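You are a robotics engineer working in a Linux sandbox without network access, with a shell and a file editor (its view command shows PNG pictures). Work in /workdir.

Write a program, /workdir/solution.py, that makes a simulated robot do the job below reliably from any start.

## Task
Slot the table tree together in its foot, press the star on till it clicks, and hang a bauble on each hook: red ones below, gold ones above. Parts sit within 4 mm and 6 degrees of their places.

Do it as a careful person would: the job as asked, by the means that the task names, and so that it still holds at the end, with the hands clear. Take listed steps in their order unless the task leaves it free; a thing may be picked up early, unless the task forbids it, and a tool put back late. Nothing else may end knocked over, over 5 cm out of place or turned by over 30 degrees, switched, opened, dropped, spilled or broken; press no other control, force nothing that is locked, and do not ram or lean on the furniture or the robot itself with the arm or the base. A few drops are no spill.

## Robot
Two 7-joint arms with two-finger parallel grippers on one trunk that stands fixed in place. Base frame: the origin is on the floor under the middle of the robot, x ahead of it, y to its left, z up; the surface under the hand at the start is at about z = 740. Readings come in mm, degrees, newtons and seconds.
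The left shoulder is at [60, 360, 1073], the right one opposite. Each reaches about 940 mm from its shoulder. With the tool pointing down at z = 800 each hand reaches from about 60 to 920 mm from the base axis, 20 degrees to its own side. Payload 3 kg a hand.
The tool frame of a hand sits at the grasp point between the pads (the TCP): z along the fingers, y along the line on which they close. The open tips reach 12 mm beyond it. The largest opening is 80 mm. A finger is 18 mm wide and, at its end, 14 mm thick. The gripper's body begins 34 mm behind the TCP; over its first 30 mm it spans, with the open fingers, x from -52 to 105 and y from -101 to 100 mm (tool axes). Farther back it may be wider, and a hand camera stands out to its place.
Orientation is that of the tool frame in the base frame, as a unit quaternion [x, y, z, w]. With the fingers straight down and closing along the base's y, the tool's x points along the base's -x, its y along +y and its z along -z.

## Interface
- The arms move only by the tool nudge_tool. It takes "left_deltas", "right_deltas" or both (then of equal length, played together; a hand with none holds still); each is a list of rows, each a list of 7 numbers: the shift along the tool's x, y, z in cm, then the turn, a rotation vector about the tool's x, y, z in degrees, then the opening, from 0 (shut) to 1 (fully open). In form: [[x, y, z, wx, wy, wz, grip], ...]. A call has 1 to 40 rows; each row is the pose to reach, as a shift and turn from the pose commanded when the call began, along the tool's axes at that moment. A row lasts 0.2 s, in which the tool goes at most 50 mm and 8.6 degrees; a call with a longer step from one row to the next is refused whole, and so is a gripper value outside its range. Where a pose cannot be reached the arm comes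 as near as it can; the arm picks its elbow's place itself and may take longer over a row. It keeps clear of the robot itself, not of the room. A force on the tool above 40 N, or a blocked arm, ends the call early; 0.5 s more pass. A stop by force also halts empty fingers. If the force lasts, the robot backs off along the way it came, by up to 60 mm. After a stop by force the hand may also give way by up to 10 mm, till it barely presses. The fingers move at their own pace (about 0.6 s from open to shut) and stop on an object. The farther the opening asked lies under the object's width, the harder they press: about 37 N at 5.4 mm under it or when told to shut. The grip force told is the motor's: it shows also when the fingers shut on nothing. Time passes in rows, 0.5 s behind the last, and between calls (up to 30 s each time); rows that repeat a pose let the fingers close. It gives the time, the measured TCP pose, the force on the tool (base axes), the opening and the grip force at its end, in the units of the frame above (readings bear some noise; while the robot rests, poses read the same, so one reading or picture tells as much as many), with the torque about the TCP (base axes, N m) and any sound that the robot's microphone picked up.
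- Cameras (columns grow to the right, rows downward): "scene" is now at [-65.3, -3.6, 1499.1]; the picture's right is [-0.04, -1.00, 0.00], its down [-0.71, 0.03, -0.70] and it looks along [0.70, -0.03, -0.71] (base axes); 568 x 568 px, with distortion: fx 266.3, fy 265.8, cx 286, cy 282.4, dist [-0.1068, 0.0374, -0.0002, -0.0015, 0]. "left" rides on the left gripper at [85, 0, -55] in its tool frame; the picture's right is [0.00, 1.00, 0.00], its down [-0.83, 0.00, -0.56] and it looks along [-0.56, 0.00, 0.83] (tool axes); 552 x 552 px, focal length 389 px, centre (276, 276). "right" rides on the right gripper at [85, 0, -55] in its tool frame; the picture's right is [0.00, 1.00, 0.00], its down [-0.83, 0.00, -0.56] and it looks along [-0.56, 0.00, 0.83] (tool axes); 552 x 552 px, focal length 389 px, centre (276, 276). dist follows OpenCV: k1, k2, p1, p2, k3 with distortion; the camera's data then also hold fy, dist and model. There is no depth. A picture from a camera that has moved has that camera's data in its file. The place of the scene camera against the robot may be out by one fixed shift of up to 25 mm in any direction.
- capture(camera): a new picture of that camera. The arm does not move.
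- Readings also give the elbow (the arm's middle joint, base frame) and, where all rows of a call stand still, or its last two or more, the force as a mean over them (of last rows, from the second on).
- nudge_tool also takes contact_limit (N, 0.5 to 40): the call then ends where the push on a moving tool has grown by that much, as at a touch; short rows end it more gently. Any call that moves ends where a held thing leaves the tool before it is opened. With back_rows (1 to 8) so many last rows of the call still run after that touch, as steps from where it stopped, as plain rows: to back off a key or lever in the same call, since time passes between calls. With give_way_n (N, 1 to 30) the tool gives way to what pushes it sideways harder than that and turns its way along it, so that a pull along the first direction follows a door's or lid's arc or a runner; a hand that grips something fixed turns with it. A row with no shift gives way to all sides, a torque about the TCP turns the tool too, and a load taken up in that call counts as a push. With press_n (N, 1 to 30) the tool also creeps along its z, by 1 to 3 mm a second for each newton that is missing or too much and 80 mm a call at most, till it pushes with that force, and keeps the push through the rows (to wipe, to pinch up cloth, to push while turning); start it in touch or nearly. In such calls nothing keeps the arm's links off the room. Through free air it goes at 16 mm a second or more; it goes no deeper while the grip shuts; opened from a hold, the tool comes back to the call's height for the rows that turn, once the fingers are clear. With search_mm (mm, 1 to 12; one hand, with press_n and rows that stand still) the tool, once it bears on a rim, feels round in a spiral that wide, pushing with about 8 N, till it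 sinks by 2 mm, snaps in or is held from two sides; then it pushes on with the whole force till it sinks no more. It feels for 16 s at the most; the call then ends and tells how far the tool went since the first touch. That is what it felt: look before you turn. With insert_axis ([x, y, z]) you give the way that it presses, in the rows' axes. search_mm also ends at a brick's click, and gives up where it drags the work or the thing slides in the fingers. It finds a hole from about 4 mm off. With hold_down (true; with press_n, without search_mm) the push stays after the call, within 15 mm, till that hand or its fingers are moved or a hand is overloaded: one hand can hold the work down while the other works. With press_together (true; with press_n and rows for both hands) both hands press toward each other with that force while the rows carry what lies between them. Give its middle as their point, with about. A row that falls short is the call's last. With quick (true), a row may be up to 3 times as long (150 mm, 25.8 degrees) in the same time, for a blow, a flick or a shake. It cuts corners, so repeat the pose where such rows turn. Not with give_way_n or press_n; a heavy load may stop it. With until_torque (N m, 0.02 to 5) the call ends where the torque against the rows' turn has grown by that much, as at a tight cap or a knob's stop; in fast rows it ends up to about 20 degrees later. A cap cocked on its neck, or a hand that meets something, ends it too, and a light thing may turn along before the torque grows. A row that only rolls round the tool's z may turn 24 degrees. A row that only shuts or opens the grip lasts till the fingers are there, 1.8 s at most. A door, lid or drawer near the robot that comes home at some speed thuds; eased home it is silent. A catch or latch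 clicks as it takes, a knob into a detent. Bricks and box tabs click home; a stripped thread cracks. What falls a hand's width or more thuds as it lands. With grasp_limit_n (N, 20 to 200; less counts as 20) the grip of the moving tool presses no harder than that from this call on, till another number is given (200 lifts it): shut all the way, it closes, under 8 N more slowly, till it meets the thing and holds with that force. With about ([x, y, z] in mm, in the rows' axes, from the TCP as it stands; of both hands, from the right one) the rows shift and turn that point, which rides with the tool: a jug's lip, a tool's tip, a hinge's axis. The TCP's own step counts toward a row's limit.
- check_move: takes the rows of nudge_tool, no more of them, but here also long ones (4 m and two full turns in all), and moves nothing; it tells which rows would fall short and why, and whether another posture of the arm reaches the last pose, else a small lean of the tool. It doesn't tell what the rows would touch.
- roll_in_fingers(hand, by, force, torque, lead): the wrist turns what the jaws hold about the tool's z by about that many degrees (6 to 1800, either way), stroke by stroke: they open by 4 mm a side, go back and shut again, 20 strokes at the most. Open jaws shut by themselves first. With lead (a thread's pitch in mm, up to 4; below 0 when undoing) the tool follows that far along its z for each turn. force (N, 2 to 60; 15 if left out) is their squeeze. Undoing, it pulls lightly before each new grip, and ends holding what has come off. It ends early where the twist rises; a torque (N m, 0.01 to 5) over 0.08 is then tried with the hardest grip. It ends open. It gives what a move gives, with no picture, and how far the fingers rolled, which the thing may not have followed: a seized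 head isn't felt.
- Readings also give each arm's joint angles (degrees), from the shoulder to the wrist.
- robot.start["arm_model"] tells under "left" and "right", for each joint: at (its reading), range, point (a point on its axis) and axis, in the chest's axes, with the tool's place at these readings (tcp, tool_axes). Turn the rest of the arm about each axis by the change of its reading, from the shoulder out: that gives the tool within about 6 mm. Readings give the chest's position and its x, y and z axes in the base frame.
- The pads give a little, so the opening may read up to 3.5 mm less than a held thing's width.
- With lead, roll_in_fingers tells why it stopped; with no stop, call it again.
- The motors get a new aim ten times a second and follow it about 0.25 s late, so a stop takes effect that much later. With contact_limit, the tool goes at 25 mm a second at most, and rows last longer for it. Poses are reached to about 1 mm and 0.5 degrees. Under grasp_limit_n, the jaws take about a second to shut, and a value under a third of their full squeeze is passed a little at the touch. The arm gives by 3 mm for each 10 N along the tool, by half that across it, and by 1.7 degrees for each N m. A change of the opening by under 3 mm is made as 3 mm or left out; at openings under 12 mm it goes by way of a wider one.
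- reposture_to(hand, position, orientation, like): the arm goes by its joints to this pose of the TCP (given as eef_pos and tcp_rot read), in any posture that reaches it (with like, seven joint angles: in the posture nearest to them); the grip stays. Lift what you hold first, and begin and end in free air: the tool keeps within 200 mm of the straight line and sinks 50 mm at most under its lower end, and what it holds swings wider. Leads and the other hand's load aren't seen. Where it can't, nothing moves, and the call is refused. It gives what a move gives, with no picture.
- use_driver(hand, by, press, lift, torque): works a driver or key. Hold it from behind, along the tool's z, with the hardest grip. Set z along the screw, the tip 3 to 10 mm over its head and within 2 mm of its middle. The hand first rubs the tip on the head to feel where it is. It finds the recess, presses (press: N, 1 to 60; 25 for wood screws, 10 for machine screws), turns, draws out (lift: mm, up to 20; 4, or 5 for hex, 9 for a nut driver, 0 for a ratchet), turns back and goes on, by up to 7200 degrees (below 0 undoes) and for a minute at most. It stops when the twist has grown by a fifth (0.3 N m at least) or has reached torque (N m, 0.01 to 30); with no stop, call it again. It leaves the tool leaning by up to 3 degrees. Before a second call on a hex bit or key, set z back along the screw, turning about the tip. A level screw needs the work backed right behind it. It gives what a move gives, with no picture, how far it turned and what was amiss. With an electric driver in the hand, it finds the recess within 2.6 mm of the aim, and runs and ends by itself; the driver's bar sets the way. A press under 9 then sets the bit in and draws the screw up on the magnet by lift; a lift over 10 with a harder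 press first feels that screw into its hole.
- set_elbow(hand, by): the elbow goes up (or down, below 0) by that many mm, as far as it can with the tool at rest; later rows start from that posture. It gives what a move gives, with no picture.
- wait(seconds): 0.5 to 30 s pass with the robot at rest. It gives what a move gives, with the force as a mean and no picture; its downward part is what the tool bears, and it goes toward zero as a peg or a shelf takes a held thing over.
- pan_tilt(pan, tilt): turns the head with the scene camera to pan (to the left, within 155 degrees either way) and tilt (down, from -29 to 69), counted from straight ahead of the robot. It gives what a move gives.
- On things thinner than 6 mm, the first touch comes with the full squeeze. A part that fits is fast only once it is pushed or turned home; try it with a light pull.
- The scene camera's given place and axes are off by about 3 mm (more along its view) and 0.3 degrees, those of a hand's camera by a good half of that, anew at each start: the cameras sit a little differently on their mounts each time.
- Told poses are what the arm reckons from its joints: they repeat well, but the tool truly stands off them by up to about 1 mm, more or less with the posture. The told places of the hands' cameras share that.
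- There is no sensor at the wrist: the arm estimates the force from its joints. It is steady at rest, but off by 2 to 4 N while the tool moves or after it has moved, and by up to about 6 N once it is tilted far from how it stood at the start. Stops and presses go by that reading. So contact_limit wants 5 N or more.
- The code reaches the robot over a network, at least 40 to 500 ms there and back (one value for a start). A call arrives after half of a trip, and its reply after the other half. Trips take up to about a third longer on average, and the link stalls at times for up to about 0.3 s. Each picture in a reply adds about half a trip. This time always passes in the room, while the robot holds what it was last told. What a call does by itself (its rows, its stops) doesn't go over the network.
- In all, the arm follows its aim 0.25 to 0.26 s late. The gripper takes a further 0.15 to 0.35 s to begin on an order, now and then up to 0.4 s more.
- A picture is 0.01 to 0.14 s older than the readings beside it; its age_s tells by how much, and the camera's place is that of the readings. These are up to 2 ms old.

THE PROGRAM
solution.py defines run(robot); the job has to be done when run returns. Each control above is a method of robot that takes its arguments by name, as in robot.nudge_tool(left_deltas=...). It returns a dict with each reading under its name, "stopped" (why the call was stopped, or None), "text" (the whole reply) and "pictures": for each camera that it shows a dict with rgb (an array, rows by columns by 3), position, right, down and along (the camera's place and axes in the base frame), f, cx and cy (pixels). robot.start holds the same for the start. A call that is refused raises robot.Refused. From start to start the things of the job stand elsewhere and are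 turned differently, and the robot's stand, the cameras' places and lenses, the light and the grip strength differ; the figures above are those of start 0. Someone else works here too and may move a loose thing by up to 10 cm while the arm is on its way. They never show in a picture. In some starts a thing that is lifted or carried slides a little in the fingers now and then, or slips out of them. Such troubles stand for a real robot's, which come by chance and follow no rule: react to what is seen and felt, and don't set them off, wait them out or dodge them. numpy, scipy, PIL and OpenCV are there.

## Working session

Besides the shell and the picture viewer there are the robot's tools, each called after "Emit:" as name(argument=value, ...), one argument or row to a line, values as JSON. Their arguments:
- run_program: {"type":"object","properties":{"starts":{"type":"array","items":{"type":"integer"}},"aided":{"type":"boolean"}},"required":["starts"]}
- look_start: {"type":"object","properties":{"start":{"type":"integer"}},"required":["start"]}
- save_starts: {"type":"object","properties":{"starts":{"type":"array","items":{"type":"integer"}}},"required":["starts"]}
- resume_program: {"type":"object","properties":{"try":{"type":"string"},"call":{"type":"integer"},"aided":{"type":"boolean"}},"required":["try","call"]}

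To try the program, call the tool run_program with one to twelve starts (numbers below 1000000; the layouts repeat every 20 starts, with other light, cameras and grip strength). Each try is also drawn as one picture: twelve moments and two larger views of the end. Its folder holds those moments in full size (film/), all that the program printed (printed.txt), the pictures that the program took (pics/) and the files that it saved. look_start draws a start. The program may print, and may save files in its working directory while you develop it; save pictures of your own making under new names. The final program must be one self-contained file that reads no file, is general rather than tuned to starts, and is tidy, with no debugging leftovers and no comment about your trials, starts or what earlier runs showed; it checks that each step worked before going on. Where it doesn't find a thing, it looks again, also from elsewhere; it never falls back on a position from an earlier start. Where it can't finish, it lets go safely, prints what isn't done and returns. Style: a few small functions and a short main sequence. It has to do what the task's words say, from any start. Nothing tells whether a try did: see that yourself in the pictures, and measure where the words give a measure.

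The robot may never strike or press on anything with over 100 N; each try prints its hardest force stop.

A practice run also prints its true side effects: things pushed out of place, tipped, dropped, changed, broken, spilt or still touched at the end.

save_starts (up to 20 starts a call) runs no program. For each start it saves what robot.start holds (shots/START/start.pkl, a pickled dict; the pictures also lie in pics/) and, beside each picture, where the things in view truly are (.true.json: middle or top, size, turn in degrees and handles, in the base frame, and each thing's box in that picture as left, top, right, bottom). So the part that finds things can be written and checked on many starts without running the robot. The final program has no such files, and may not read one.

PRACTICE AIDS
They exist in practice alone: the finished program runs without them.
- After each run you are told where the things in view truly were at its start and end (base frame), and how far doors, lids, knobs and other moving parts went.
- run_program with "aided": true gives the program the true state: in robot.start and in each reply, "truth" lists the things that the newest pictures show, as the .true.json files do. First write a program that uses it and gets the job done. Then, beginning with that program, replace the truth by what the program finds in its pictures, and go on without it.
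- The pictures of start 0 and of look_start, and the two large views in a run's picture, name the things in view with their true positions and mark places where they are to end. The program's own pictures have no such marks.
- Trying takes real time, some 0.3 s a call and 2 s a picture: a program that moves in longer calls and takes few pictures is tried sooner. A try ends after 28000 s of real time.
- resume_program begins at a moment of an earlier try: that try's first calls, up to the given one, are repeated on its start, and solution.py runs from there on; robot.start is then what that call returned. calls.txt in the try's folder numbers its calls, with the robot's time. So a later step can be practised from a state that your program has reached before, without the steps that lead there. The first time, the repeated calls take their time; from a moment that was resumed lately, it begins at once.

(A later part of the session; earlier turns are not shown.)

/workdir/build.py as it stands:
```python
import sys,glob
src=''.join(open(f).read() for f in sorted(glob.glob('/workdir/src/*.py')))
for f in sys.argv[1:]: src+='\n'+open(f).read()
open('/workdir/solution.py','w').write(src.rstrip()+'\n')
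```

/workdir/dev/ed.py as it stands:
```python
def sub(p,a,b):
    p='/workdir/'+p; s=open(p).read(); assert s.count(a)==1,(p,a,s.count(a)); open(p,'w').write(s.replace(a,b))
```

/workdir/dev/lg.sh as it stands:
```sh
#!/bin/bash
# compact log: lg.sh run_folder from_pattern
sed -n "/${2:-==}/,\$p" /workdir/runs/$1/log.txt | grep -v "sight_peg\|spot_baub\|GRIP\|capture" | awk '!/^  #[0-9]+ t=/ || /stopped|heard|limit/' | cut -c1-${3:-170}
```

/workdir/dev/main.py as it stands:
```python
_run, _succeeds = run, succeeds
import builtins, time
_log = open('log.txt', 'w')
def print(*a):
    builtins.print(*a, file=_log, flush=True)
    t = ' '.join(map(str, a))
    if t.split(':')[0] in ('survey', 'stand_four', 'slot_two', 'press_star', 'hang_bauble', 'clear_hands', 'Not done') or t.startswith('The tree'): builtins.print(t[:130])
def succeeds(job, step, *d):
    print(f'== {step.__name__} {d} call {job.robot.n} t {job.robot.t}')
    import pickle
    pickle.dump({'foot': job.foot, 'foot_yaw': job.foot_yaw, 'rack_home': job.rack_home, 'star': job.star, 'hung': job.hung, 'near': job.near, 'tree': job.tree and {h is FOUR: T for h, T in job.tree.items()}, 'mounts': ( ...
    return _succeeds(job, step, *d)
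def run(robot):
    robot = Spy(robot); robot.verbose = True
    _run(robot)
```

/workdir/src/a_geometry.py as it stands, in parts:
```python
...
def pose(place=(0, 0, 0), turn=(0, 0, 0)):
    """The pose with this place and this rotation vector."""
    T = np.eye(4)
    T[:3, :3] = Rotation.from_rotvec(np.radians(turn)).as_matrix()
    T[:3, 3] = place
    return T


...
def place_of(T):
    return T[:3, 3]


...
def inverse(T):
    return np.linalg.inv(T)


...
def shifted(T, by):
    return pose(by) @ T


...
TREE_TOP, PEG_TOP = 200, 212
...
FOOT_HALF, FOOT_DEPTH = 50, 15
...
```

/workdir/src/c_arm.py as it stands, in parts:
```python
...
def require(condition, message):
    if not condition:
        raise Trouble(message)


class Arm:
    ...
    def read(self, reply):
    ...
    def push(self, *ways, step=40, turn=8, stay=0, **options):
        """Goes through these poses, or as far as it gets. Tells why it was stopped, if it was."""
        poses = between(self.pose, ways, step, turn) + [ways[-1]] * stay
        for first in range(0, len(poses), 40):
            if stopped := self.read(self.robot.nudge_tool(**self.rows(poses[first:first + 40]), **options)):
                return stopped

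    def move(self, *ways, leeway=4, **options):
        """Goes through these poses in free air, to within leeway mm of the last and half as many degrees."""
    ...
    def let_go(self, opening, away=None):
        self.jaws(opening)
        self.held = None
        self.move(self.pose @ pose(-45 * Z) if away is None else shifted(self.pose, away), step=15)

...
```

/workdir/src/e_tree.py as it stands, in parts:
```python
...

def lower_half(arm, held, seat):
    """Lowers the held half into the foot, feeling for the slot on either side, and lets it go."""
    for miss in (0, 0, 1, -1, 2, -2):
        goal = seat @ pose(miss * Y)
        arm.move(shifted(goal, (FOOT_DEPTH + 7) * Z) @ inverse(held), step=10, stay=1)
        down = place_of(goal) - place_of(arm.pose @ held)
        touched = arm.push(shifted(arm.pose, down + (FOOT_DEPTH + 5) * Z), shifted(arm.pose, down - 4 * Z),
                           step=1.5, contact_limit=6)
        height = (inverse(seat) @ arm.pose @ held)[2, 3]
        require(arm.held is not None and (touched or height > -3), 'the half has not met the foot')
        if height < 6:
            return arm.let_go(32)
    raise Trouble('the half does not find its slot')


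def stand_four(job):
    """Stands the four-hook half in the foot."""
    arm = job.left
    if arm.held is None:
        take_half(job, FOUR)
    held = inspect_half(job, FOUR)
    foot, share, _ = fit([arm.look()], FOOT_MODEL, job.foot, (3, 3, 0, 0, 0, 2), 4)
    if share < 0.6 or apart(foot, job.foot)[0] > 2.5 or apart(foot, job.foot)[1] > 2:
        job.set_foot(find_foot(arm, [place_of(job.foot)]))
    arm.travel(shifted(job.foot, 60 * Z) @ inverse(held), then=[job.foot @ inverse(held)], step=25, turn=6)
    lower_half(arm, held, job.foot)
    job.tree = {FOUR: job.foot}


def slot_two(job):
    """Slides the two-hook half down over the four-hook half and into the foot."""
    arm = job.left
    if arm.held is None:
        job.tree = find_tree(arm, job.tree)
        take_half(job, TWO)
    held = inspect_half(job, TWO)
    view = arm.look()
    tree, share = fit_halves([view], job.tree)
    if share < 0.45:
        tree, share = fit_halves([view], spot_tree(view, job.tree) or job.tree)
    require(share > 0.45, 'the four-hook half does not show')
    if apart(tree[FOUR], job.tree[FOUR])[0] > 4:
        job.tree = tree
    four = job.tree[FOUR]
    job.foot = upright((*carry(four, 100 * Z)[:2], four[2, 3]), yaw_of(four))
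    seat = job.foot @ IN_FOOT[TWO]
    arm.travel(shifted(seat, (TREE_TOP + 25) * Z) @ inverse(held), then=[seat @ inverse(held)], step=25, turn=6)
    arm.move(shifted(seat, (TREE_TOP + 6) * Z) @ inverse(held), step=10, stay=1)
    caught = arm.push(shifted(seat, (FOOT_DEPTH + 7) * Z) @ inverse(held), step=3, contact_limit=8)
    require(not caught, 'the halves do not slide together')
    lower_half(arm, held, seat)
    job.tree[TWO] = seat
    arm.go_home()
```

Emit:
resume_program(
  try="032_start30",
  call=97,
)

```text
start 30: the program crashed; ended at 183 s after 15 calls; force stops 0; side effects: tree upper is still touched; picture: runs/033_start30/film.png
truly, at the start (base frame, mm): tree foot middle [728.0, -25.0, 750.0], turned -120.0 degrees; four-hook tree half middle [843.0, 180.0, 844.0], turned -138.0 degrees; two-hook tree half middle [806.0, 254.0, 850.0], turned -138.0 degrees; hanging bauble middle [451.0, -23.0, 776.0], turned -142.0 degrees; hanging bauble middle [440.0, -107.0, 776.0], turned -142.0 degrees; hanging bauble middle [403.0, -59.0, 776.0], turned -142.0 degrees; hanging bauble middle [488.0, -70.0, 776.0], turned -142.0 degrees; hanging bauble middle [356.0, -96.0, 776.0], turned -142.0 degrees; hanging bauble middle [392.0, -143.0, 776.0], turned -142.0 degrees; tree star middle [477.0, -154.0, 785.0], turned 128.0 degrees; bauble board middle [440.0, -107.0, 751.0], turned -142.0 degrees; tree board middle [829.0, 220.0, 748.0], turned -138.0 degrees
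truly, at the end (base frame, mm): tree foot middle [728.0, -25.0, 750.0], turned -120.0 degrees; four-hook tree half middle [727.0, -24.0, 846.0], turned -120.0 degrees; two-hook tree half middle [721.0, -20.0, 952.0], turned 149.0 degrees; hanging bauble middle [451.0, -23.0, 776.0], turned -142.0 degrees; hanging bauble middle [440.0, -107.0, 776.0], turned -142.0 degrees; hanging bauble middle [403.0, -59.0, 776.0], turned -142.0 degrees; hanging bauble middle [488.0, -70.0, 776.0], turned -142.0 degrees; hanging bauble middle [356.0, -96.0, 776.0], turned -142.0 degrees; hanging bauble middle [392.0, -143.0, 776.0], turned -142.0 degrees; tree star middle [477.0, -154.0, 785.0], turned 128.0 degrees; bauble board middle [440.0, -107.0, 751.0], turned -142.0 degrees; tree board middle [829.0, 220.0, 748.0], turned -138.0 degrees
t pose)
  #6 t=168.9 r 13  p=[370.3, -310.6, 1050.9] F=[0.9, -0.3, -1.2] w=80.1 q=[5, -50, 5, 167, 3, 53, 7] 
  #7 t=171.6 r 14  p=[552.4, -119.1, 1033.6] F=[0.0, -1.2, -1.6] w=80.1 q=[-18, -8, 41, 146, -26, 5, 39] 
  #8 t=173.4 r 4  p=[613.4, -56.6, 975.9] F=[1.8, -0.4, -0.2] w=80.1 q=[-27, 23, 54, 123, -105, 21, 98] 
  #9 capture {'camera': 'right'}
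expected [730.3 -26.4 847.2] yaw 149.3 tilt [0. 1.]
  fit_halves 0.92 four [727.2 -23.8 745.5] yaw -120.2 tilt [ 0.8 -0. ] two [730.7 -25.4 845.2] yaw 149.3 tilt [-0.2  0.7]
  #10 check right hand would fall short: row 1, 2, 3, 4, 5, 6 (row 1: the arm would meet the other arm; short by 20.0 mm and 0.0 degrees; no clear posture reaches the last pose from here; it does with the tool tu
  #11 check right hand would fall short: row 1, 2, 3, 4, 5 (row 1: the arm would meet the other arm; short by 20.0 mm and 0.0 degrees; another posture of the arm reaches the last pose)
  #12 t=175.6 r 18  p=[613.0, -56.7, 983.0] F=[0.9, 0.7, -1.0] w=80.1 q=[-28, 22, 55, 123, -103, 20, 97] 
  #13 reposture right 179.0 [5.6, -49.7, 4.6, 166.8, 2.6, 53.0, 7.4] None
  #14 t=181.7 r 13  p=[582.7, -128.6, 1034.9] F=[1.0, 0.0, -1.1] w=80.1 q=[14, -3, 10, 139, 2, 14, -1] 
  #15 t=182.7 r 4  p=[582.5, -128.9, 1035.0] F=[0.9, -0.2, -1.3] w=80.1 q=[14, -3, 10, 139, 2, 14, 0] 
Traceback (most recent call last):
  File "solution.py", line 1252, in run
    v = job.right.look_at(carry(foot, z * Z), d, yaw, dip)
  File "solution.py", line 591, in look_at
    self.travel(self.within_reach(shifted(T, target - carry(T @ CAMERA, distance * sight))), height, leeway=40)
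    ~~~~~~~~~~~^^^^^^^^^^^^^^^^^^^^^^^^^^^^^^^^^^^^^^^^^^^^^^^^^^^^^^^^^^^^^^^^^^^^^^^^^^^^^^^^^^^^^^^^^^^^^^^^
  File "solution.py", line 576, in travel
    self.move(*self.route(goal, height), stay=1, **options)
    ~~~~~~~~~^^^^^^^^^^^^^^^^^^^^^^^^^^^^^^^^^^^^^^^^^^^^^^
  File "solution.py", line 515, in move
    require(max(far, 2 * angle) < leeway, f'the {self.side} hand fell short by {far:.0f} mm, {angle:.0f} degrees')
    ~~~~~~~^^^^^^^^^^^^^^^^^^^^^^^^^^^^^^^^^^^^^^^^^^^^^^^^^^^^^^^^^^^^^^^^^^^^^^^^^^^^^^^^^^^^^^^^^^^^^^^^^^^^^^^
  File "solution.py", line 472, in require
    raise Trouble(message)
<run_path>.Trouble: the right hand fell short by 93 mm, 10 degrees
```

```bash
cd /workdir && ls runs/033_start30/pics | tail -4; python - <<'EOF'
import cv2,glob
f=sorted(glob.glob('/workdir/runs/033_start30/pics/*right.png'))[-1]
im=cv2.imread(f); cv2.imwrite('/workdir/pics/tmp.png',cv2.resize(im,None,fx=1.8,fy=1.8,interpolation=cv2.INTER_CUBIC))
EOF
```

```text
122_right.json
122_right.png
129_right.json
129_right.png
```

View /workdir/pics/tmp.png

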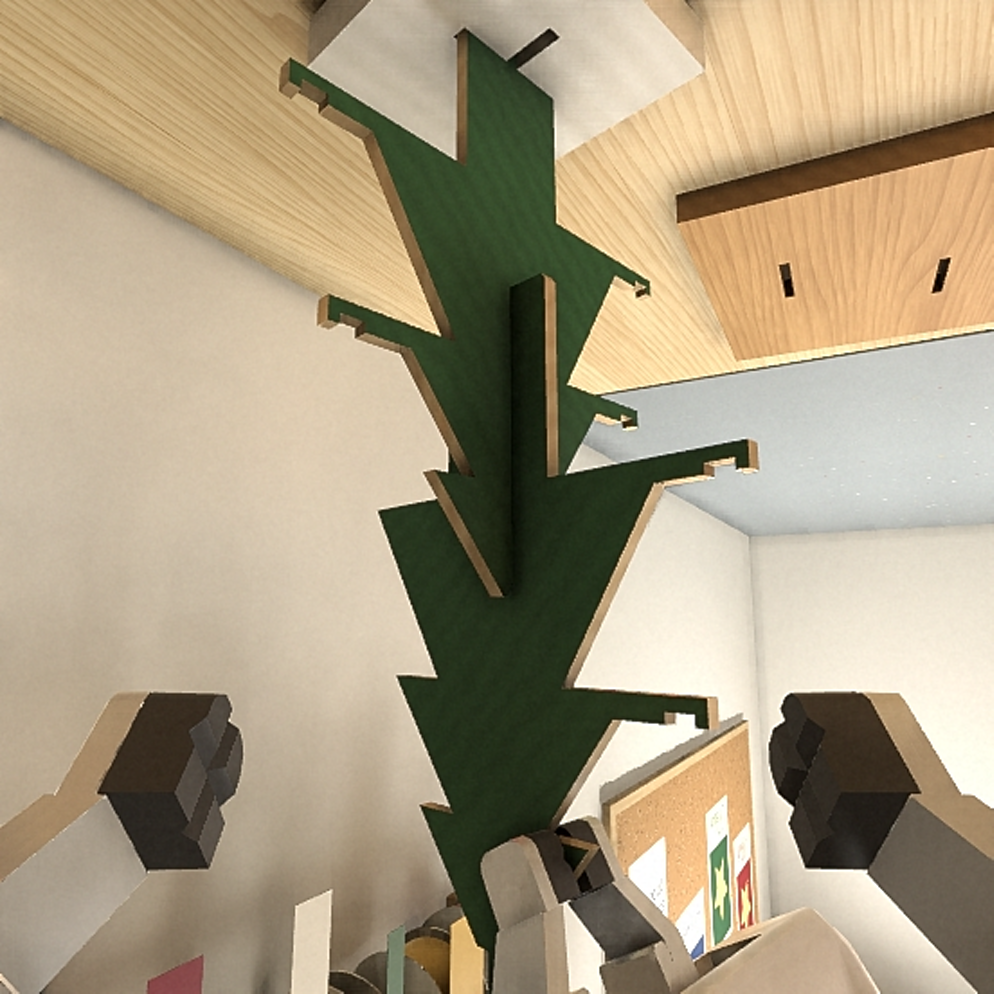

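```bash
cd /workdir && python - <<'EOF'
exec(open('/workdir/dev/ed.py').read())
p='/workdir/src/e_tree.py'
s=open(p).read()
a=s.index('def lower_half'); b=s.index('def stand_four')
s=s[:a]+'''def lower_half(arm, held, seat, rims):
    """Lowers the held half to its seat and lets it go. At the height of each rim it feels for the way in."""
    def sinks(goal, rim):
        require(not arm.push(shifted(goal, (rim + 7) * Z) @ inverse(held), step=5, stay=1, contact_limit=15),
                'the half jams')
        there = shifted(arm.pose, place_of(goal) - place_of(arm.pose @ held) + rim * Z)
        touched = arm.push(shifted(there, 5 * Z), shifted(there, -19 * Z), step=1.5, contact_limit=7)
        height = (inverse(seat) @ arm.pose @ held)[2, 3]
        require(arm.held is not None and (touched or height > -3), 'the half has not met the foot')
        return height < rim - 9

    for rim in rims:
        misses = [0 * X, Y, -Y, 2 * X, -2 * X, 2 * Y, -2 * Y, 4 * X, -4 * X]
        require(any(sinks(seat @ pose(miss), rim) for miss in misses), 'the half does not find its slot')
    arm.let_go(32)


'''+s[b:]
open(p,'w').write(s)
sub(p,"lower_half(arm, held, job.foot)\n","lower_half(arm, held, job.foot, [FOOT_DEPTH])\n")
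sub(p,"""    arm.move(shifted(seat, (TREE_TOP + 6) * Z) @ inverse(held), step=10, stay=1)
    caught = arm.push(shifted(seat, (FOOT_DEPTH + 7) * Z) @ inverse(held), step=3, contact_limit=8)
    require(not caught, 'the halves do not slide together')
    lower_half(arm, held, seat)
""","""    lower_half(arm, held, seat, [TREE_TOP, TREE_TOP / 2, FOOT_DEPTH])
""")
EOF
python build.py dev/log.py dev/main.py; cat dev/ed.py; dev/lg.sh 032_start26 "== hang" 150 | grep -v "fit\|inhand\|across\|hung" | head -40
```

```text
def sub(p,a,b):
    p='/workdir/'+p; s=open(p).read(); assert s.count(a)==1,(p,a,s.count(a)); open(p,'w').write(s.replace(a,b))
== hang_bauble ('far', 'red') call 150 t 212.2
  #184 t=263.0 r 5  p=[457.1, -160.8, 853.3] F=[-1.0, 0.0, -1.9] w=0.0 q=[-13, 9, 37, 149, 101, 24, -144] stopped in row 5 (right hand): the held thin
hang_bauble: stopped in row 5 (right hand): the held thing left the tool; the commanded pose is now the measured one
  #194 reposture right 277.7 [5.2, -49.8, 5.0, 166.8, 2.8, 52.9, 7.3] None
== hang_bauble ('far', 'gold') call 221 t 311.0
  #239 t=333.3 r 5  p=[508.8, -190.0, 854.4] F=[-0.5, -0.4, -1.5] w=0.0 q=[74, 18, -54, 145, 110, 37, -135] stopped in row 5 (right hand): the held th
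hang_bauble: stopped in row 5 (right hand): the held thing left the tool; the commanded pose is now the measured one
== hang_bauble ('left', 'red') call 275 t 379.3
== hang_bauble ('left', 'gold') call 318 t 436.3
== hang_bauble ('near', 'red') call 345 t 468.6
hang_bauble: the red bauble is nowhere to be seen
  #379 reposture right 511.4 [5.3, -50.0, 4.7, 166.9, 2.9, 53.0, 7.0] None
hang_bauble: the red bauble is nowhere to be seen
hang_bauble: the red bauble is nowhere to be seen
hang_bauble: the red bauble is nowhere to be seen
== clear_hands () call 469 t 610.3
  #474 reposture right 616.1 [5.4, -49.9, 4.8, 166.9, 2.8, 52.9, 7.3] None
Not done: hang a red bauble on the near side, hang a gold bauble on the near side.Traceback (most recent call last):
  File "<stdin>", line 24, in <module>
  File "<string>", line 2, in sub
FileNotFoundError: [Errno 2] No such file or directory: '/workdir//workdir/src/e_tree.py'
```

```bash
cd /workdir && python - <<'EOF'
exec(open('/workdir/dev/ed.py').read())
p='src/e_tree.py'
sub(p,"lower_half(arm, held, job.foot)\n","lower_half(arm, held, job.foot, [FOOT_DEPTH])\n")
sub(p,"""    arm.move(shifted(seat, (TREE_TOP + 6) * Z) @ inverse(held), step=10, stay=1)
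    caught = arm.push(shifted(seat, (FOOT_DEPTH + 7) * Z) @ inverse(held), step=3, contact_limit=8)
    require(not caught, 'the halves do not slide together')
    lower_half(arm, held, seat)
""","""    lower_half(arm, held, seat, [TREE_TOP, TREE_TOP / 2, FOOT_DEPTH])
""")
EOF
python build.py dev/log.py dev/main.py
```

```text
(no output)
```

Emit:
run_program(
  starts=[30,31,32,33,34,35,36,37,38,39],
)

```text
start 30: the program ran to its end; ended at 559 s after 353 calls; force stops 0; side effects: none; picture: runs/034_start30/film.png
truly, at the start (base frame, mm): tree foot middle [728.0, -25.0, 750.0], turned -120.0 degrees; four-hook tree half middle [843.0, 180.0, 844.0], turned -138.0 degrees; two-hook tree half middle [806.0, 254.0, 850.0], turned -138.0 degrees; hanging bauble middle [451.0, -23.0, 776.0], turned -142.0 degrees; hanging bauble middle [440.0, -107.0, 776.0], turned -142.0 degrees; hanging bauble middle [403.0, -59.0, 776.0], turned -142.0 degrees; hanging bauble middle [488.0, -70.0, 776.0], turned -142.0 degrees; hanging bauble middle [356.0, -96.0, 776.0], turned -142.0 degrees; hanging bauble middle [392.0, -143.0, 776.0], turned -142.0 degrees; tree star middle [477.0, -154.0, 785.0], turned 128.0 degrees; bauble board middle [440.0, -107.0, 751.0], turned -142.0 degrees; tree board middle [829.0, 220.0, 748.0], turned -138.0 degrees
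truly, at the end (base frame, mm): tree foot middle [726.0, -21.0, 750.0], turned -123.0 degrees; four-hook tree half middle [726.0, -21.0, 846.0], turned -123.0 degrees; two-hook tree half middle [717.0, -16.0, 852.0], turned 146.0 degrees; hanging bauble middle [685.0, -87.0, 796.0], turned -121.0 degrees; hanging bauble middle [662.0, 21.0, 795.0], turned 148.0 degrees; hanging bauble middle [673.0, 12.0, 856.0], turned 145.0 degrees; hanging bauble middle [692.0, -75.0, 856.0], turned -122.0 degrees; hanging bauble middle [768.0, 43.0, 795.0], turned 59.0 degrees; hanging bauble middle [760.0, 31.0, 855.0], turned 57.0 degrees; tree star middle [726.0, -21.0, 975.0], turned 73.0 degrees; bauble board middle [440.0, -107.0, 751.0], turned -142.0 degrees
The tree is done.

start 31: the program ran to its end; ended at 513 s after 388 calls; force stops 0; side effects: none; picture: runs/034_start31/film.png
truly, at the start (base frame, mm): tree foot middle [728.0, -4.0, 750.0], turned -158.0 degrees; four-hook tree half middle [944.0, 93.0, 844.0], turned -105.0 degrees; two-hook tree half middle [872.0, 134.0, 850.0], turned -105.0 degrees; hanging bauble middle [528.0, -88.0, 776.0], turned -134.0 degrees; hanging bauble middle [530.0, -173.0, 776.0], turned -134.0 degrees; hanging bauble middle [487.0, -131.0, 776.0], turned -134.0 degrees; hanging bauble middle [572.0, -129.0, 776.0], turned -134.0 degrees; hanging bauble middle [446.0, -175.0, 776.0], turned -134.0 degrees; hanging bauble middle [489.0, -216.0, 776.0], turned -134.0 degrees; tree star middle [574.0, -214.0, 785.0], turned 136.0 degrees; bauble board middle [530.0, -173.0, 751.0], turned -134.0 degrees
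truly, at the end (base frame, mm): tree foot middle [729.0, -7.0, 750.0], turned -173.0 degrees; four-hook tree half middle [729.0, -7.0, 846.0], turned -173.0 degrees; two-hook tree half middle [727.0, 4.0, 852.0], turned 96.0 degrees; hanging bauble middle [653.0, -17.0, 795.0], turned -173.0 degrees; hanging bauble middle [719.0, 69.0, 795.0], turned 95.0 degrees; hanging bauble middle [791.0, 1.0, 855.0], turned 8.0 degrees; hanging bauble middle [668.0, -15.0, 855.0], turned -169.0 degrees; hanging bauble middle [721.0, 54.0, 856.0], turned 96.0 degrees; tree star middle [728.0, -7.0, 975.0], turned 62.0 degrees; bauble board middle [530.0, -172.0, 751.0], turned -134.0 degrees
The tree is done.

start 32: the program ran to its end; ended at 610 s after 371 calls; force stops 0; side effects: none; picture: runs/034_start32/film.png
truly, at the start (base frame, mm): tree foot middle [701.0, -38.0, 750.0], turned -162.0 degrees; four-hook tree half middle [861.0, 140.0, 844.0], turned -111.0 degrees; two-hook tree half middle [794.0, 189.0, 850.0], turned -111.0 degrees; hanging bauble middle [474.0, 2.0, 776.0], turned -134.0 degrees; hanging bauble middle [475.0, -83.0, 776.0], turned -134.0 degrees; hanging bauble middle [432.0, -41.0, 776.0], turned -134.0 degrees; hanging bauble middle [517.0, -40.0, 776.0], turned -134.0 degrees; hanging bauble middle [390.0, -84.0, 776.0], turned -134.0 degrees; hanging bauble middle [433.0, -126.0, 776.0], turned -134.0 degrees; tree star middle [518.0, -125.0, 785.0], turned 136.0 degrees; bauble board middle [475.0, -83.0, 751.0], turned -134.0 degrees; tree board middle [829.0, 169.0, 748.0], turned -111.0 degrees
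truly, at the end (base frame, mm): tree foot middle [700.0, -34.0, 750.0], turned -163.0 degrees; four-hook tree half middle [700.0, -35.0, 846.0], turned -163.0 degrees; two-hook tree half middle [697.0, -25.0, 852.0], turned 107.0 degrees; hanging bauble middle [626.0, -58.0, 795.0], turned -163.0 degrees; hanging bauble middle [677.0, 40.0, 795.0], turned 107.0 degrees; hanging bauble middle [682.0, 25.0, 855.0], turned 106.0 degrees; hanging bauble middle [642.0, -53.0, 856.0], turned -161.0 degrees; tree star middle [700.0, -35.0, 975.0], turned 76.0 degrees; bauble board middle [475.0, -83.0, 751.0], turned -134.0 degrees
The tree is done.

start 33: the program ran to its end; ended at 493 s after 354 calls; force stops 4, the hardest at 68 N; side effects: none; picture: runs/034_start33/film.png
truly, at the start (base frame, mm): tree foot middle [679.0, -4.0, 750.0], turned -113.0 degrees; four-hook tree half middle [840.0, 127.0, 844.0], turned -161.0 degrees; two-hook tree half middle [834.0, 210.0, 850.0], turned -161.0 degrees; hanging bauble middle [484.0, -48.0, 776.0], turned -115.0 degrees; hanging bauble middle [512.0, -127.0, 776.0], turned -115.0 degrees; hanging bauble middle [458.0, -102.0, 776.0], turned -115.0 degrees; hanging bauble middle [538.0, -73.0, 776.0], turned -115.0 degrees; hanging bauble middle [432.0, -156.0, 776.0], turned -115.0 degrees; hanging bauble middle [487.0, -182.0, 776.0], turned -115.0 degrees; tree star middle [567.0, -153.0, 785.0], turned 155.0 degrees; bauble board middle [512.0, -127.0, 751.0], turned -115.0 degrees; tree board middle [842.0, 170.0, 748.0], turned -161.0 degrees
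truly, at the end (base frame, mm): tree foot middle [681.0, -5.0, 750.0], turned -39.0 degrees; four-hook tree half middle [681.0, -5.0, 846.0], turned -38.0 degrees; two-hook tree half middle [674.0, -13.0, 852.0], turned -129.0 degrees; hanging bauble middle [484.0, -48.0, 776.0], turned -115.0 degrees; hanging bauble middle [633.0, -64.0, 795.0], turned -127.0 degrees; hanging bauble middle [631.0, 35.0, 855.0], turned 143.0 degrees; hanging bauble middle [539.0, -73.0, 776.0], turned -115.0 degrees; hanging bauble middle [621.0, 43.0, 795.0], turned 142.0 degrees; hanging bauble middle [487.0, -184.0, 776.0], turned -126.0 degrees; tree star middle [681.0, -5.0, 975.0], turned 153.0 degrees; bauble board middle [513.0, -128.0, 751.0], turned -115.0 degrees
hang_bauble: stopped in row 2 (right hand): the force on the tool passed its limit at 48 N (the readings are from after the stop);
hang_bauble: stopped in row 2 (right hand): the force on the tool passed its limit at 68 N (the readings are from after the stop);
hang_bauble: stopped in row 2 (right hand): the force on the tool passed its limit at 65 N (the readings are from after the stop);
hang_bauble: stopped in row 2 (right hand): the force on the tool passed its limit at 56 N (the readings are from after the stop);
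Not done: hang a gold bauble on the left side, hang a red bauble on the near side, hang a gold bauble on the near side.

start 34: the program ran to its end; ended at 562 s after 370 calls; force stops 0; side effects: none; picture: runs/034_start34/film.png
truly, at the start (base frame, mm): tree foot middle [723.0, -13.0, 750.0], turned -137.0 degrees; four-hook tree half middle [851.0, 167.0, 844.0], turned -100.0 degrees; two-hook tree half middle [776.0, 202.0, 850.0], turned -100.0 degrees; hanging bauble middle [553.0, -22.0, 776.0], turned -145.0 degrees; hanging bauble middle [538.0, -106.0, 776.0], turned -145.0 degrees; hanging bauble middle [504.0, -57.0, 776.0], turned -145.0 degrees; hanging bauble middle [587.0, -71.0, 776.0], turned -145.0 degrees; hanging bauble middle [455.0, -92.0, 776.0], turned -145.0 degrees; hanging bauble middle [489.0, -141.0, 776.0], turned -145.0 degrees; tree star middle [573.0, -155.0, 785.0], turned 125.0 degrees; bauble board middle [538.0, -106.0, 751.0], turned -145.0 degrees; tree board middle [815.0, 190.0, 748.0], turned -100.0 degrees
truly, at the end (base frame, mm): tree foot middle [721.0, -12.0, 750.0], turned -137.0 degrees; four-hook tree half middle [722.0, -12.0, 846.0], turned -137.0 degrees; two-hook tree half middle [715.0, -4.0, 852.0], turned 132.0 degrees; hanging bauble middle [667.0, -64.0, 795.0], turned -132.0 degrees; hanging bauble middle [672.0, 43.0, 795.0], turned 132.0 degrees; hanging bauble middle [679.0, -54.0, 856.0], turned -134.0 degrees; hanging bauble middle [680.0, 34.0, 855.0], turned 131.0 degrees; hanging bauble middle [778.0, 41.0, 795.0], turned 47.0 degrees; hanging bauble middle [766.0, 30.0, 855.0], turned 49.0 degrees; tree star middle [722.0, -12.0, 975.0], turned 76.0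 degrees; bauble board middle [539.0, -107.0, 751.0], turned -145.0 degrees
The tree is done.

start 35: the program ran to its end; ended at 782 s after 499 calls; force stops 0; side effects: none; picture: runs/034_start35/film.png
truly, at the start (base frame, mm): tree foot middle [741.0, 5.0, 750.0], turned -133.0 degrees; four-hook tree half middle [865.0, 196.0, 844.0], turned -105.0 degrees; two-hook tree half middle [793.0, 238.0, 850.0], turned -105.0 degrees; hanging bauble middle [565.0, -89.0, 776.0], turned -172.0 degrees; hanging bauble middle [514.0, -157.0, 776.0], turned -172.0 degrees; hanging bauble middle [506.0, -98.0, 776.0], turned -172.0 degrees; hanging bauble middle [574.0, -148.0, 776.0], turned -172.0 degrees; hanging bauble middle [446.0, -107.0, 776.0], turned -172.0 degrees; hanging bauble middle [455.0, -166.0, 776.0], turned -172.0 degrees; tree star middle [523.0, -217.0, 785.0], turned 98.0 degrees; bauble board middle [514.0, -157.0, 751.0], turned -172.0 degrees; tree board middle [831.0, 222.0, 748.0], turned -105.0 degrees
truly, at the end (base frame, mm): tree foot middle [743.0, 7.0, 750.0], turned -130.0 degrees; four-hook tree half middle [743.0, 6.0, 846.0], turned -130.0 degrees; two-hook tree half middle [735.0, 13.0, 852.0], turned 139.0 degrees; hanging bauble middle [693.0, -54.0, 795.0], turned -131.0 degrees; hanging bauble middle [686.0, 55.0, 796.0], turned 141.0 degrees; hanging bauble middle [783.0, 54.0, 855.0], turned 56.0 degrees; hanging bauble middle [696.0, 47.0, 855.0], turned 139.0 degrees; hanging bauble middle [793.0, 66.0, 795.0], turned 53.0 degrees; hanging bauble middle [436.0, -171.0, 766.0], turned 74.0 degrees; tree star middle [743.0, 6.0, 975.0], turned 79.0 degrees; bauble board middle [514.0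, -157.0, 751.0], turned -172.0 degrees
hang_bauble: stopped in row 5 (right hand): the held thing left the tool; the commanded pose is now the measured one
hang_bauble: the gold bauble is nowhere to be seen
hang_bauble: the gold bauble is nowhere to be seen
hang_bauble: the gold bauble is nowhere to be seen
hang_bauble: the gold bauble is nowhere to be seen
Not done: hang a gold bauble on the near side.

start 36: the program ran to its end; ended at 510 s after 370 calls; force stops 0; side effects: none; picture: runs/034_start36/film.png
truly, at the start (base frame, mm): tree foot middle [673.0, 7.0, 750.0], turned -137.0 degrees; four-hook tree half middle [903.0, 86.0, 844.0], turned -115.0 degrees; two-hook tree half middle [840.0, 140.0, 850.0], turned -115.0 degrees; hanging bauble middle [584.0, -61.0, 776.0], turned -149.0 degrees; hanging bauble middle [563.0, -143.0, 776.0], turned -149.0 degrees; hanging bauble middle [532.0, -92.0, 776.0], turned -149.0 degrees; hanging bauble middle [615.0, -113.0, 776.0], turned -149.0 degrees; hanging bauble middle [481.0, -123.0, 776.0], turned -149.0 degrees; hanging bauble middle [512.0, -174.0, 776.0], turned -149.0 degrees; tree star middle [594.0, -195.0, 785.0], turned 121.0 degrees; bauble board middle [563.0, -143.0, 751.0], turned -149.0 degrees; tree board middle [874.0, 118.0, 748.0], turned -115.0 degrees
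truly, at the end (base frame, mm): tree foot middle [677.0, 9.0, 750.0], turned -138.0 degrees; four-hook tree half middle [677.0, 9.0, 846.0], turned -137.0 degrees; two-hook tree half middle [670.0, 17.0, 852.0], turned 132.0 degrees; hanging bauble middle [621.0, -43.0, 795.0], turned -140.0 degrees; hanging bauble middle [624.0, 66.0, 796.0], turned 131.0 degrees; hanging bauble middle [635.0, 56.0, 855.0], turned 132.0 degrees; hanging bauble middle [631.0, -33.0, 855.0], turned -133.0 degrees; hanging bauble middle [732.0, 60.0, 795.0], turned 43.0 degrees; hanging bauble middle [723.0, 51.0, 855.0], turned 43.0 degrees; tree star middle [677.0, 9.0, 975.0], turned 80.0 degrees; bauble board middle [563.0, -144.0, 751.0], turned -149.0 degrees
The tree is done.

start 37: the program ran to its end; ended at 510 s after 379 calls; force stops 0; side effects: none; picture: runs/034_start37/film.png
truly, at the start (base frame, mm): tree foot middle [719.0, -28.0, 750.0], turned -116.0 degrees; four-hook tree half middle [836.0, 115.0, 844.0], turned -135.0 degrees; two-hook tree half middle [794.0, 187.0, 850.0], turned -135.0 degrees; hanging bauble middle [564.0, -138.0, 776.0], turned -149.0 degrees; hanging bauble middle [544.0, -220.0, 776.0], turned -149.0 degrees; hanging bauble middle [513.0, -169.0, 776.0], turned -149.0 degrees; hanging bauble middle [595.0, -189.0, 776.0], turned -149.0 degrees; hanging bauble middle [461.0, -200.0, 776.0], turned -149.0 degrees; hanging bauble middle [493.0, -251.0, 776.0], turned -149.0 degrees; tree star middle [575.0, -272.0, 785.0], turned 121.0 degrees; bauble board middle [544.0, -220.0, 751.0], turned -149.0 degrees; tree board middle [819.0, 155.0, 748.0], turned -135.0 degrees
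truly, at the end (base frame, mm): tree foot middle [720.0, -28.0, 750.0], turned -143.0 degrees; four-hook tree half middle [720.0, -28.0, 846.0], turned -143.0 degrees; two-hook tree half middle [714.0, -19.0, 852.0], turned 126.0 degrees; hanging bauble middle [675.0, 33.0, 795.0], turned 126.0 degrees; hanging bauble middle [659.0, -74.0, 795.0], turned -142.0 degrees; hanging bauble middle [683.0, 22.0, 855.0], turned 131.0 degrees; hanging bauble middle [669.0, -68.0, 856.0], turned -149.0 degrees; hanging bauble middle [781.0, 19.0, 795.0], turned 39.0 degrees; hanging bauble middle [769.0, 9.0, 855.0], turned 38.0 degrees; tree star middle [720.0, -28.0, 975.0], turned 49.0 degrees; bauble board middle [544.0, -220.0, 751.0], turned -149.0 degrees
hang_bauble: the grasp missed
The tree is done.

start 38: the program ran to its end; ended at 616 s after 431 calls; force stops 0; side effects: pressed on ribbon rail with the arm or base; picture: runs/034_start38/film.png
truly, at the start (base frame, mm): tree foot middle [677.0, 27.0, 750.0], turned -146.0 degrees; four-hook tree half middle [910.0, 83.0, 844.0], turned -115.0 degrees; two-hook tree half middle [846.0, 136.0, 850.0], turned -115.0 degrees; hanging bauble middle [516.0, -99.0, 776.0], turned -145.0 degrees; hanging bauble middle [502.0, -182.0, 776.0], turned -145.0 degrees; hanging bauble middle [467.0, -133.0, 776.0], turned -145.0 degrees; hanging bauble middle [551.0, -147.0, 776.0], turned -145.0 degrees; hanging bauble middle [418.0, -168.0, 776.0], turned -145.0 degrees; hanging bauble middle [453.0, -217.0, 776.0], turned -145.0 degrees; tree star middle [537.0, -231.0, 785.0], turned 125.0 degrees; bauble board middle [502.0, -182.0, 751.0], turned -145.0 degrees; tree board middle [880.0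, 115.0, 748.0], turned -115.0 degrees
truly, at the end (base frame, mm): tree foot middle [679.0, 26.0, 750.0], turned -152.0 degrees; four-hook tree half middle [678.0, 26.0, 846.0], turned -152.0 degrees; two-hook tree half middle [673.0, 36.0, 852.0], turned 117.0 degrees; hanging bauble middle [611.0, -9.0, 795.0], turned -149.0 degrees; hanging bauble middle [643.0, 93.0, 795.0], turned 117.0 degrees; hanging bauble middle [649.0, 82.0, 855.0], turned 120.0 degrees; hanging bauble middle [624.0, -3.0, 855.0], turned -147.0 degrees; hanging bauble middle [746.0, 62.0, 795.0], turned 28.0 degrees; hanging bauble middle [733.0, 54.0, 855.0], turned 28.0 degrees; tree star middle [678.0, 26.0, 975.0], turned 75.0 degrees; bauble board middle [503.0, -183.0, 751.0], turned -145.0 degrees
press_star: stopped in row 6 (right hand): the held thing left the tool; the commanded pose is now the measured one
clear_hands: stopped (right hand): the arm was blocked (hand on something outside); the commanded pose is now the measured one
The tree is done.

start 39: the program ran to its end; ended at 747 s after 436 calls; force stops 0; side effects: none; picture: runs/034_start39/film.png
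truly, at the start (base frame, mm): tree foot middle [731.0, 2.0, 750.0], turned -169.0 degrees; four-hook tree half middle [848.0, 162.0, 844.0], turned -125.0 degrees; two-hook tree half middle [794.0, 225.0, 850.0], turned -125.0 degrees; hanging bauble middle [545.0, -33.0, 776.0], turned -133.0 degrees; hanging bauble middle [548.0, -118.0, 776.0], turned -133.0 degrees; hanging bauble middle [504.0, -77.0, 776.0], turned -133.0 degrees; hanging bauble middle [589.0, -74.0, 776.0], turned -133.0 degrees; hanging bauble middle [463.0, -120.0, 776.0], turned -133.0 degrees; hanging bauble middle [507.0, -161.0, 776.0], turned -133.0 degrees; tree star middle [592.0, -159.0, 785.0], turned 137.0 degrees; bauble board middle [548.0, -118.0, 751.0], turned -133.0 degrees; tree board middle [824.0, 198.0, 748.0], turned -125.0 degrees
truly, at the end (base frame, mm): tree foot middle [731.0, 1.0, 750.0], turned -40.0 degrees; four-hook tree half middle [731.0, 1.0, 846.0], turned -40.0 degrees; two-hook tree half middle [724.0, -7.0, 852.0], turned -131.0 degrees; hanging bauble middle [682.0, -58.0, 796.0], turned -132.0 degrees; hanging bauble middle [576.0, -160.0, 765.0], turned 158.0 degrees; hanging bauble middle [690.0, -47.0, 855.0], turned -134.0 degrees; hanging bauble middle [589.0, -74.0, 776.0], turned -133.0 degrees; hanging bauble middle [672.0, 50.0, 795.0], turned 141.0 degrees; hanging bauble middle [683.0, 41.0, 855.0], turned 140.0 degrees; tree star middle [731.0, 1.0, 975.0], turned -153.0 degrees; bauble board middle [548.0, -118.0, 751.0], turned -133.0 degrees
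hang_bauble: stopped in row 5 (right hand): the held thing left the tool; the commanded pose is now the measured one
hang_bauble: the red bauble is nowhere to be seen
hang_bauble: the red bauble is nowhere to be seen
hang_bauble: the red bauble is nowhere to be seen
hang_bauble: the red bauble is nowhere to be seen
Not done: hang a red bauble on the near side, hang a gold bauble on the near side.
```

```bash
cd /workdir; echo ---33; sed -n "/== hang_bauble ('left', 'gold')/,\$p" runs/034_start33/log.txt | grep -v "capture" | cut -c1-230 | head -34; echo ---37; grep -B12 -A3 "grasp missed" runs/034_start37/log.txt | cut -c1-200; echo ---38; sed -n "/== clear_hands/,\$p" runs/034_start38/log.txt | cut -c1-260; grep -B6 "== clear_hands" runs/034_start38/log.txt | cut -c1-200
```

```text
---33
== hang_bauble ('left', 'gold') call 251 t 352.8
  #253 t=355.7 r 10  p=[588.6, -157.6, 1020.4] F=[2.1, -0.3, -0.3] w=79.9 q=[104, 31, -92, 127, 60, 54, -81] 
  #256 t=359.1 r 12  p=[503.0, -3.4, 1019.8] F=[3.4, 0.5, 1.6] w=79.9 q=[126, 62, -95, 126, 63, 57, 2] 
  fit_halves 0.78 four [682.4  -5.4 746.5] yaw -38.3 tilt [-0.  -0.1] two [681.8  -5.2 746.2] yaw -129.3 tilt [-0.  -0.1]
  #259 t=361.9 r 9  p=[415.3, -143.8, 998.3] F=[-0.1, -1.6, 1.6] w=79.9 q=[138, 50, -111, 145, 51, 68, -39] 
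  spot_baubles r[485. -48.]65 g[541. -73.]67
  #262 t=364.7 r 8  p=[523.1, -92.5, 857.5] F=[1.4, -1.2, 0.6] w=79.9 q=[100, 43, -68, 131, 72, 43, -66] 
  fit40 take_bauble gold n=1 share=0.66 [540.3 -72.9 765.9] yaw 66.9 tilt [0. 0.]
  #265 t=367.9 r 7  p=[511.3, -103.4, 839.3] F=[1.5, -0.6, 1.7] w=33.7 q=[97, 38, -62, 139, 129, 38, -117] 
  fit41 take gold n=1 share=0.78 [540.3 -72.8 766. ] yaw 66.9 tilt [0. 0.]
  #267 t=370.1 r 7  p=[539.9, -77.9, 805.9] F=[-0.2, 2.3, 35.1] w=33.7 q=[88, 46, -58, 130, 112, 49, -118] 
  #268 t=370.9 r 2  p=[542.0, -80.2, 804.4] F=[-0.4, -1.5, 5.4] w=33.7 q=[88, 47, -58, 129, 110, 48, -115] stops so far: 1, the hardest at 48 N | stopped in row 2 (right hand): the force on the tool passed its limit at 48 N (the r
hang_bauble: stopped in row 2 (right hand): the force on the tool passed its limit at 48 N (the readings are from after the stop); the commanded pose is now the measured one
  #270 t=373.9 l 4  p=[369.4, 310.4, 1050.0] F=[0.0, 0.7, -1.4] w=79.9 q=[6, -50, 4, 167, 2, 53, 8] stops so far: 1, the hardest at 48 N
  #271 t=375.2 l 3  p=[363.9, 309.9, 1079.6] F=[-0.1, 0.2, -0.6] w=79.9 q=[6, -53, 4, 164, 2, 59, 8] stops so far: 1, the hardest at 48 N
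  #273 t=376.5 l 3  p=[369.8, 310.4, 1050.2] F=[0.4, 1.0, -0.5] w=79.9 q=[6, -50, 4, 167, 2, 53, 8] stops so far: 1, the hardest at 48 N
  #274 t=377.9 r 4  p=[541.4, -79.4, 805.8] F=[-0.8, -1.5, 6.8] w=33.7 q=[88, 46, -58, 129, 110, 49, -116] stops so far: 1, the hardest at 48 N
  #275 t=378.9 r 2  p=[534.0, -93.4, 829.2] F=[1.1, 0.3, 1.3] w=33.7 q=[90, 42, -61, 133, 108, 48, -118] stops so far: 1, the hardest at 48 N
  #277 t=383.9 r 21  p=[368.9, -310.1, 1050.7] F=[2.2, -0.1, 0.9] w=33.7 q=[138, 72, -132, 163, 50, 75, -30] stops so far: 1, the hardest at 48 N
  #278 reposture right 389.8 [5.2, -49.7, 4.9, 166.6, 2.7, 53.2, 7.6] None
  #280 t=393.5 r 12  p=[588.0, -155.6, 1020.2] F=[0.0, 1.3, 0.1] w=79.9 q=[28, 0, -9, 131, 24, 35, -59] stops so far: 1, the hardest at 48 N
  #283 t=396.9 r 12  p=[502.2, -4.9, 1020.1] F=[2.5, -0.4, 1.2] w=79.9 q=[33, 1, 8, 130, -24, 35, 59] stops so far: 1, the hardest at 48 N
  fit_halves 0.79 four [682.6  -5.6 746.3] yaw -38.4 tilt [-0.  -0.1] two [682.4  -5.5 746.2] yaw -129.4 tilt [ 0.  -0.1]
  #286 t=399.8 r 9  p=[416.7, -123.5, 998.4] F=[2.2, 0.5, -0.3] w=79.9 q=[34, -15, -1, 147, 0, 48, 0] stops so far: 1, the hardest at 48 N
  spot_baubles r[486. -48.]67 g[541. -73.]67
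  #289 t=402.6 r 8  p=[522.3, -92.8, 857.9] F=[1.3, -0.5, 1.5] w=79.9 q=[31, 16, 0, 138, 11, 16, -26] stops so far: 1, the hardest at 48 N
  fit42 take_bauble gold n=1 share=0.70 [540.5 -73.1 765.8] yaw 66.0 tilt [0. 0.]
  #292 t=406.0 r 7  p=[510.9, -103.6, 839.9] F=[1.8, -1.4, 1.6] w=34.0 q=[-26, 40, 55, 149, 18, -33, -54] stops so far: 1, the hardest at 48 N
  fit43 take gold n=1 share=0.76 [540.5 -73.1 765.6] yaw 66.0 tilt [0. 0.]
  #294 t=408.2 r 7  p=[540.8, -77.2, 807.6] F=[-0.2, -0.9, 30.0] w=34.0 q=[-21, 42, 47, 139, 9, -13, -63] stops so far: 1, the hardest at 48 N
  #295 t=409.1 r 2  p=[540.5, -78.3, 806.2] F=[-1.6, -4.5, -4.1] w=34.0 q=[-20, 40, 46, 138, 10, -11, -62] stops so far: 2, the hardest at 68 N | stopped in row 2 (right hand): the force on the tool passed its limit at 68 N (the r
hang_bauble: stopped in row 2 (right hand): the force on the tool passed its limit at 68 N (the readings are from after the stop); the commanded pose is now the measured one
  #297 t=412.1 l 4  p=[369.7, 310.5, 1050.3] F=[0.0, 0.1, -1.5] w=79.9 q=[6, -50, 4, 167, 2, 53, 8] stops so far: 2, the hardest at 68 N
  #298 t=413.3 l 3  p=[364.5, 310.4, 1079.4] F=[-0.8, 0.6, -1.9] w=79.9 q=[6, -53, 4, 164, 2, 59, 8] stops so far: 2, the hardest at 68 N
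---37
  spot_baubles g[ 595. -190.]3
  #330 t=445.1 r 8  p=[569.0, -182.5, 857.0] F=[-0.7, 0.1, 0.0] w=79.6 q=[-41, 35, 60, 130, -64, 39, 81] 
  #331 capture {'camera': 'right'}
  fit51 take_bauble gold n=1 share=0.42 [ 594.3 -189.5  766. ] yaw 4.4 tilt [0. 0.]
  #333 t=448.6 r 10  p=[555.7, -206.7, 839.3] F=[-1.4, 0.0, 1.2] w=33.8 q=[-56, 45, 61, 135, -140, 21, 97] 
  #334 capture {'camera': 'right'}
  fit52 take gold n=1 share=0.60 [ 594.5 -189.7  765.9] yaw 4.4 tilt [0. 0.]
  #335 t=450.7 r 7  p=[591.4, -190.1, 794.3] F=[-1.1, 0.6, 1.0] w=33.8 q=[-49, 56, 60, 131, -136, 44, 106] 
  #336 GRIP right w=6.3 t=452.5 p=[591.3, -190.1, 794.5]
  #336 t=452.5 r 4  p=[591.3, -190.1, 794.5] F=[-0.7, 0.5, 1.3] w=6.3 q=[-49, 56, 61, 131, -135, 44, 106] 
  #337 t=454.5 r 4  p=[591.3, -190.1, 794.5] F=[-0.9, 0.5, 1.0] w=34.2 q=[-49, 56, 61, 131, -135, 44, 106] 
  #338 t=455.9 r 4  p=[562.5, -191.8, 829.5] F=[0.2, 0.3, -1.0] w=34.2 q=[-57, 54, 68, 139, -132, 46, 104] 
hang_bauble: the grasp missed
  #340 t=458.9 l 4  p=[370.0, 309.7, 1050.4] F=[2.2, -1.6, -0.3] w=79.8 q=[33, -53, -23, 166, -26, 58, 30] 
  #341 t=459.9 l 2  p=[364.8, 309.6, 1079.5] F=[0.7, -1.0, -0.3] w=79.8 q=[34, -56, -21, 163, -24, 64, 29] 
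  #343 t=461.3 l 3  p=[369.6, 310.1, 1050.5] F=[0.3, -0.6, 0.3] w=79.8 q=[33, -53, -23, 166, -25, 57, 29] 
---38
== clear_hands () call 412 t 582.6
  #414 t=584.3 l 3  p=[370.0, 309.2, 1049.7] F=[-0.9, 1.4, 0.7] w=79.4 q=[16, -50, -6, 166, -8, 54, 16] 
  #416 t=589.1 r 16  p=[371.0, -308.8, 1052.4] F=[0.6, 0.0, -1.5] w=32.3 q=[-115, 72, 132, 162, -53, 79, 52] 
  #417 reposture right 593.2 [-89.2, 29.6, 98.4, 127.0, -9.2, 67.4, -32.7] stopped (right hand): the arm was blocked (hand on something outside); the commanded pose is now the measured one
clear_hands: stopped (right hand): the arm was blocked (hand on something outside); the commanded pose is now the measured one
  #419 t=597.0 l 4  p=[369.5, 309.4, 1048.3] F=[-0.2, 1.3, 1.5] w=79.4 q=[16, -49, -6, 166, -8, 54, 16] the right wrist leant on something, up to 25 N | hardest press of base, trunk or arm so far: 232 N | stops so far: 1
  #420 t=598.3 l 3  p=[365.1, 309.7, 1078.3] F=[-0.2, 1.2, -0.4] w=79.4 q=[16, -52, -6, 164, -8, 59, 16] the right wrist leant on something, up to 26 N | hardest press of base, trunk or arm so far: 232 N | stops so far: 1
  #422 t=599.7 l 3  p=[369.7, 309.8, 1049.5] F=[-2.4, 1.0, -0.2] w=79.4 q=[16, -50, -6, 167, -8, 53, 16] the right wrist leant on something, up to 28 N | hardest press of base, trunk or arm so far: 232 N | stops so far: 1
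  #423 t=601.2 r 4  p=[530.3, -280.4, 1034.2] F=[-0.9, -1.4, 0.4] w=32.3 q=[-89, 30, 98, 127, -9, 68, -33] the right wrist leant on something, up to 23 N | hardest press of base, trunk or arm so far: 232 N | stops so far: 1
  #424 t=602.9 r 2  p=[518.1, -281.2, 1038.9] F=[0.6, -0.1, -0.4] w=32.3 q=[-93, 31, 102, 129, -10, 68, -32] the right wrist leant on something, up to 62 N | hardest press of base, trunk or arm so far: 232 N | stops so far: 2 | stopped in row 2 (right hand): t
  #426 t=606.1 r 12  p=[370.1, -310.0, 1049.8] F=[0.7, 1.1, 0.1] w=32.3 q=[-137, 57, 147, 165, -35, 62, 37] hardest press of base, trunk or arm so far: 232 N | stops so far: 2
  #427 reposture right 611.9 [5.0, -49.5, 5.4, 166.6, 2.9, 53.0, 7.4] None
  #429 t=614.1 l 3  p=[370.3, 309.6, 1050.5] F=[0.1, 0.5, 0.0] w=79.4 q=[16, -50, -6, 167, -8, 53, 16] hardest press of base, trunk or arm so far: 232 N | stops so far: 2
  #431 t=615.6 r 3  p=[369.7, -310.5, 1049.8] F=[1.6, -1.4, 0.0] w=32.3 q=[5, -50, 5, 167, 3, 53, 7] hardest press of base, trunk or arm so far: 232 N | stops so far: 2
The tree is done.
  #409 t=578.9 r 4  p=[619.5, -4.3, 873.9] F=[1.2, -1.5, -0.2] w=18.2 q=[-30, 58, 64, 115, -116, 36, 78] 
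  #410 t=580.8 r 4  p=[619.5, -4.3, 873.9] F=[1.2, -1.5, -0.2] w=32.3 q=[-30, 58, 64, 115, -116, 36, 78] 
  #411 t=582.6 r 6  p=[557.1, -36.5, 903.2] F=[5.0, -1.6, -1.0] w=32.3 q=[-40, 48, 71, 129, -116, 35, 84] 
  #412 capture {'camera': 'right'}
  fit60 hang_bauble gold n=1 share=0.70 [623.7  -2.9 845.3] yaw 27.2 tilt [-1.   1.1]
hung [ 0.9 -0.5 -0.1] yaw -0.4 tilt [-1.   1.2] 0.7019230769230769
== clear_hands () call 412 t 582.6
```

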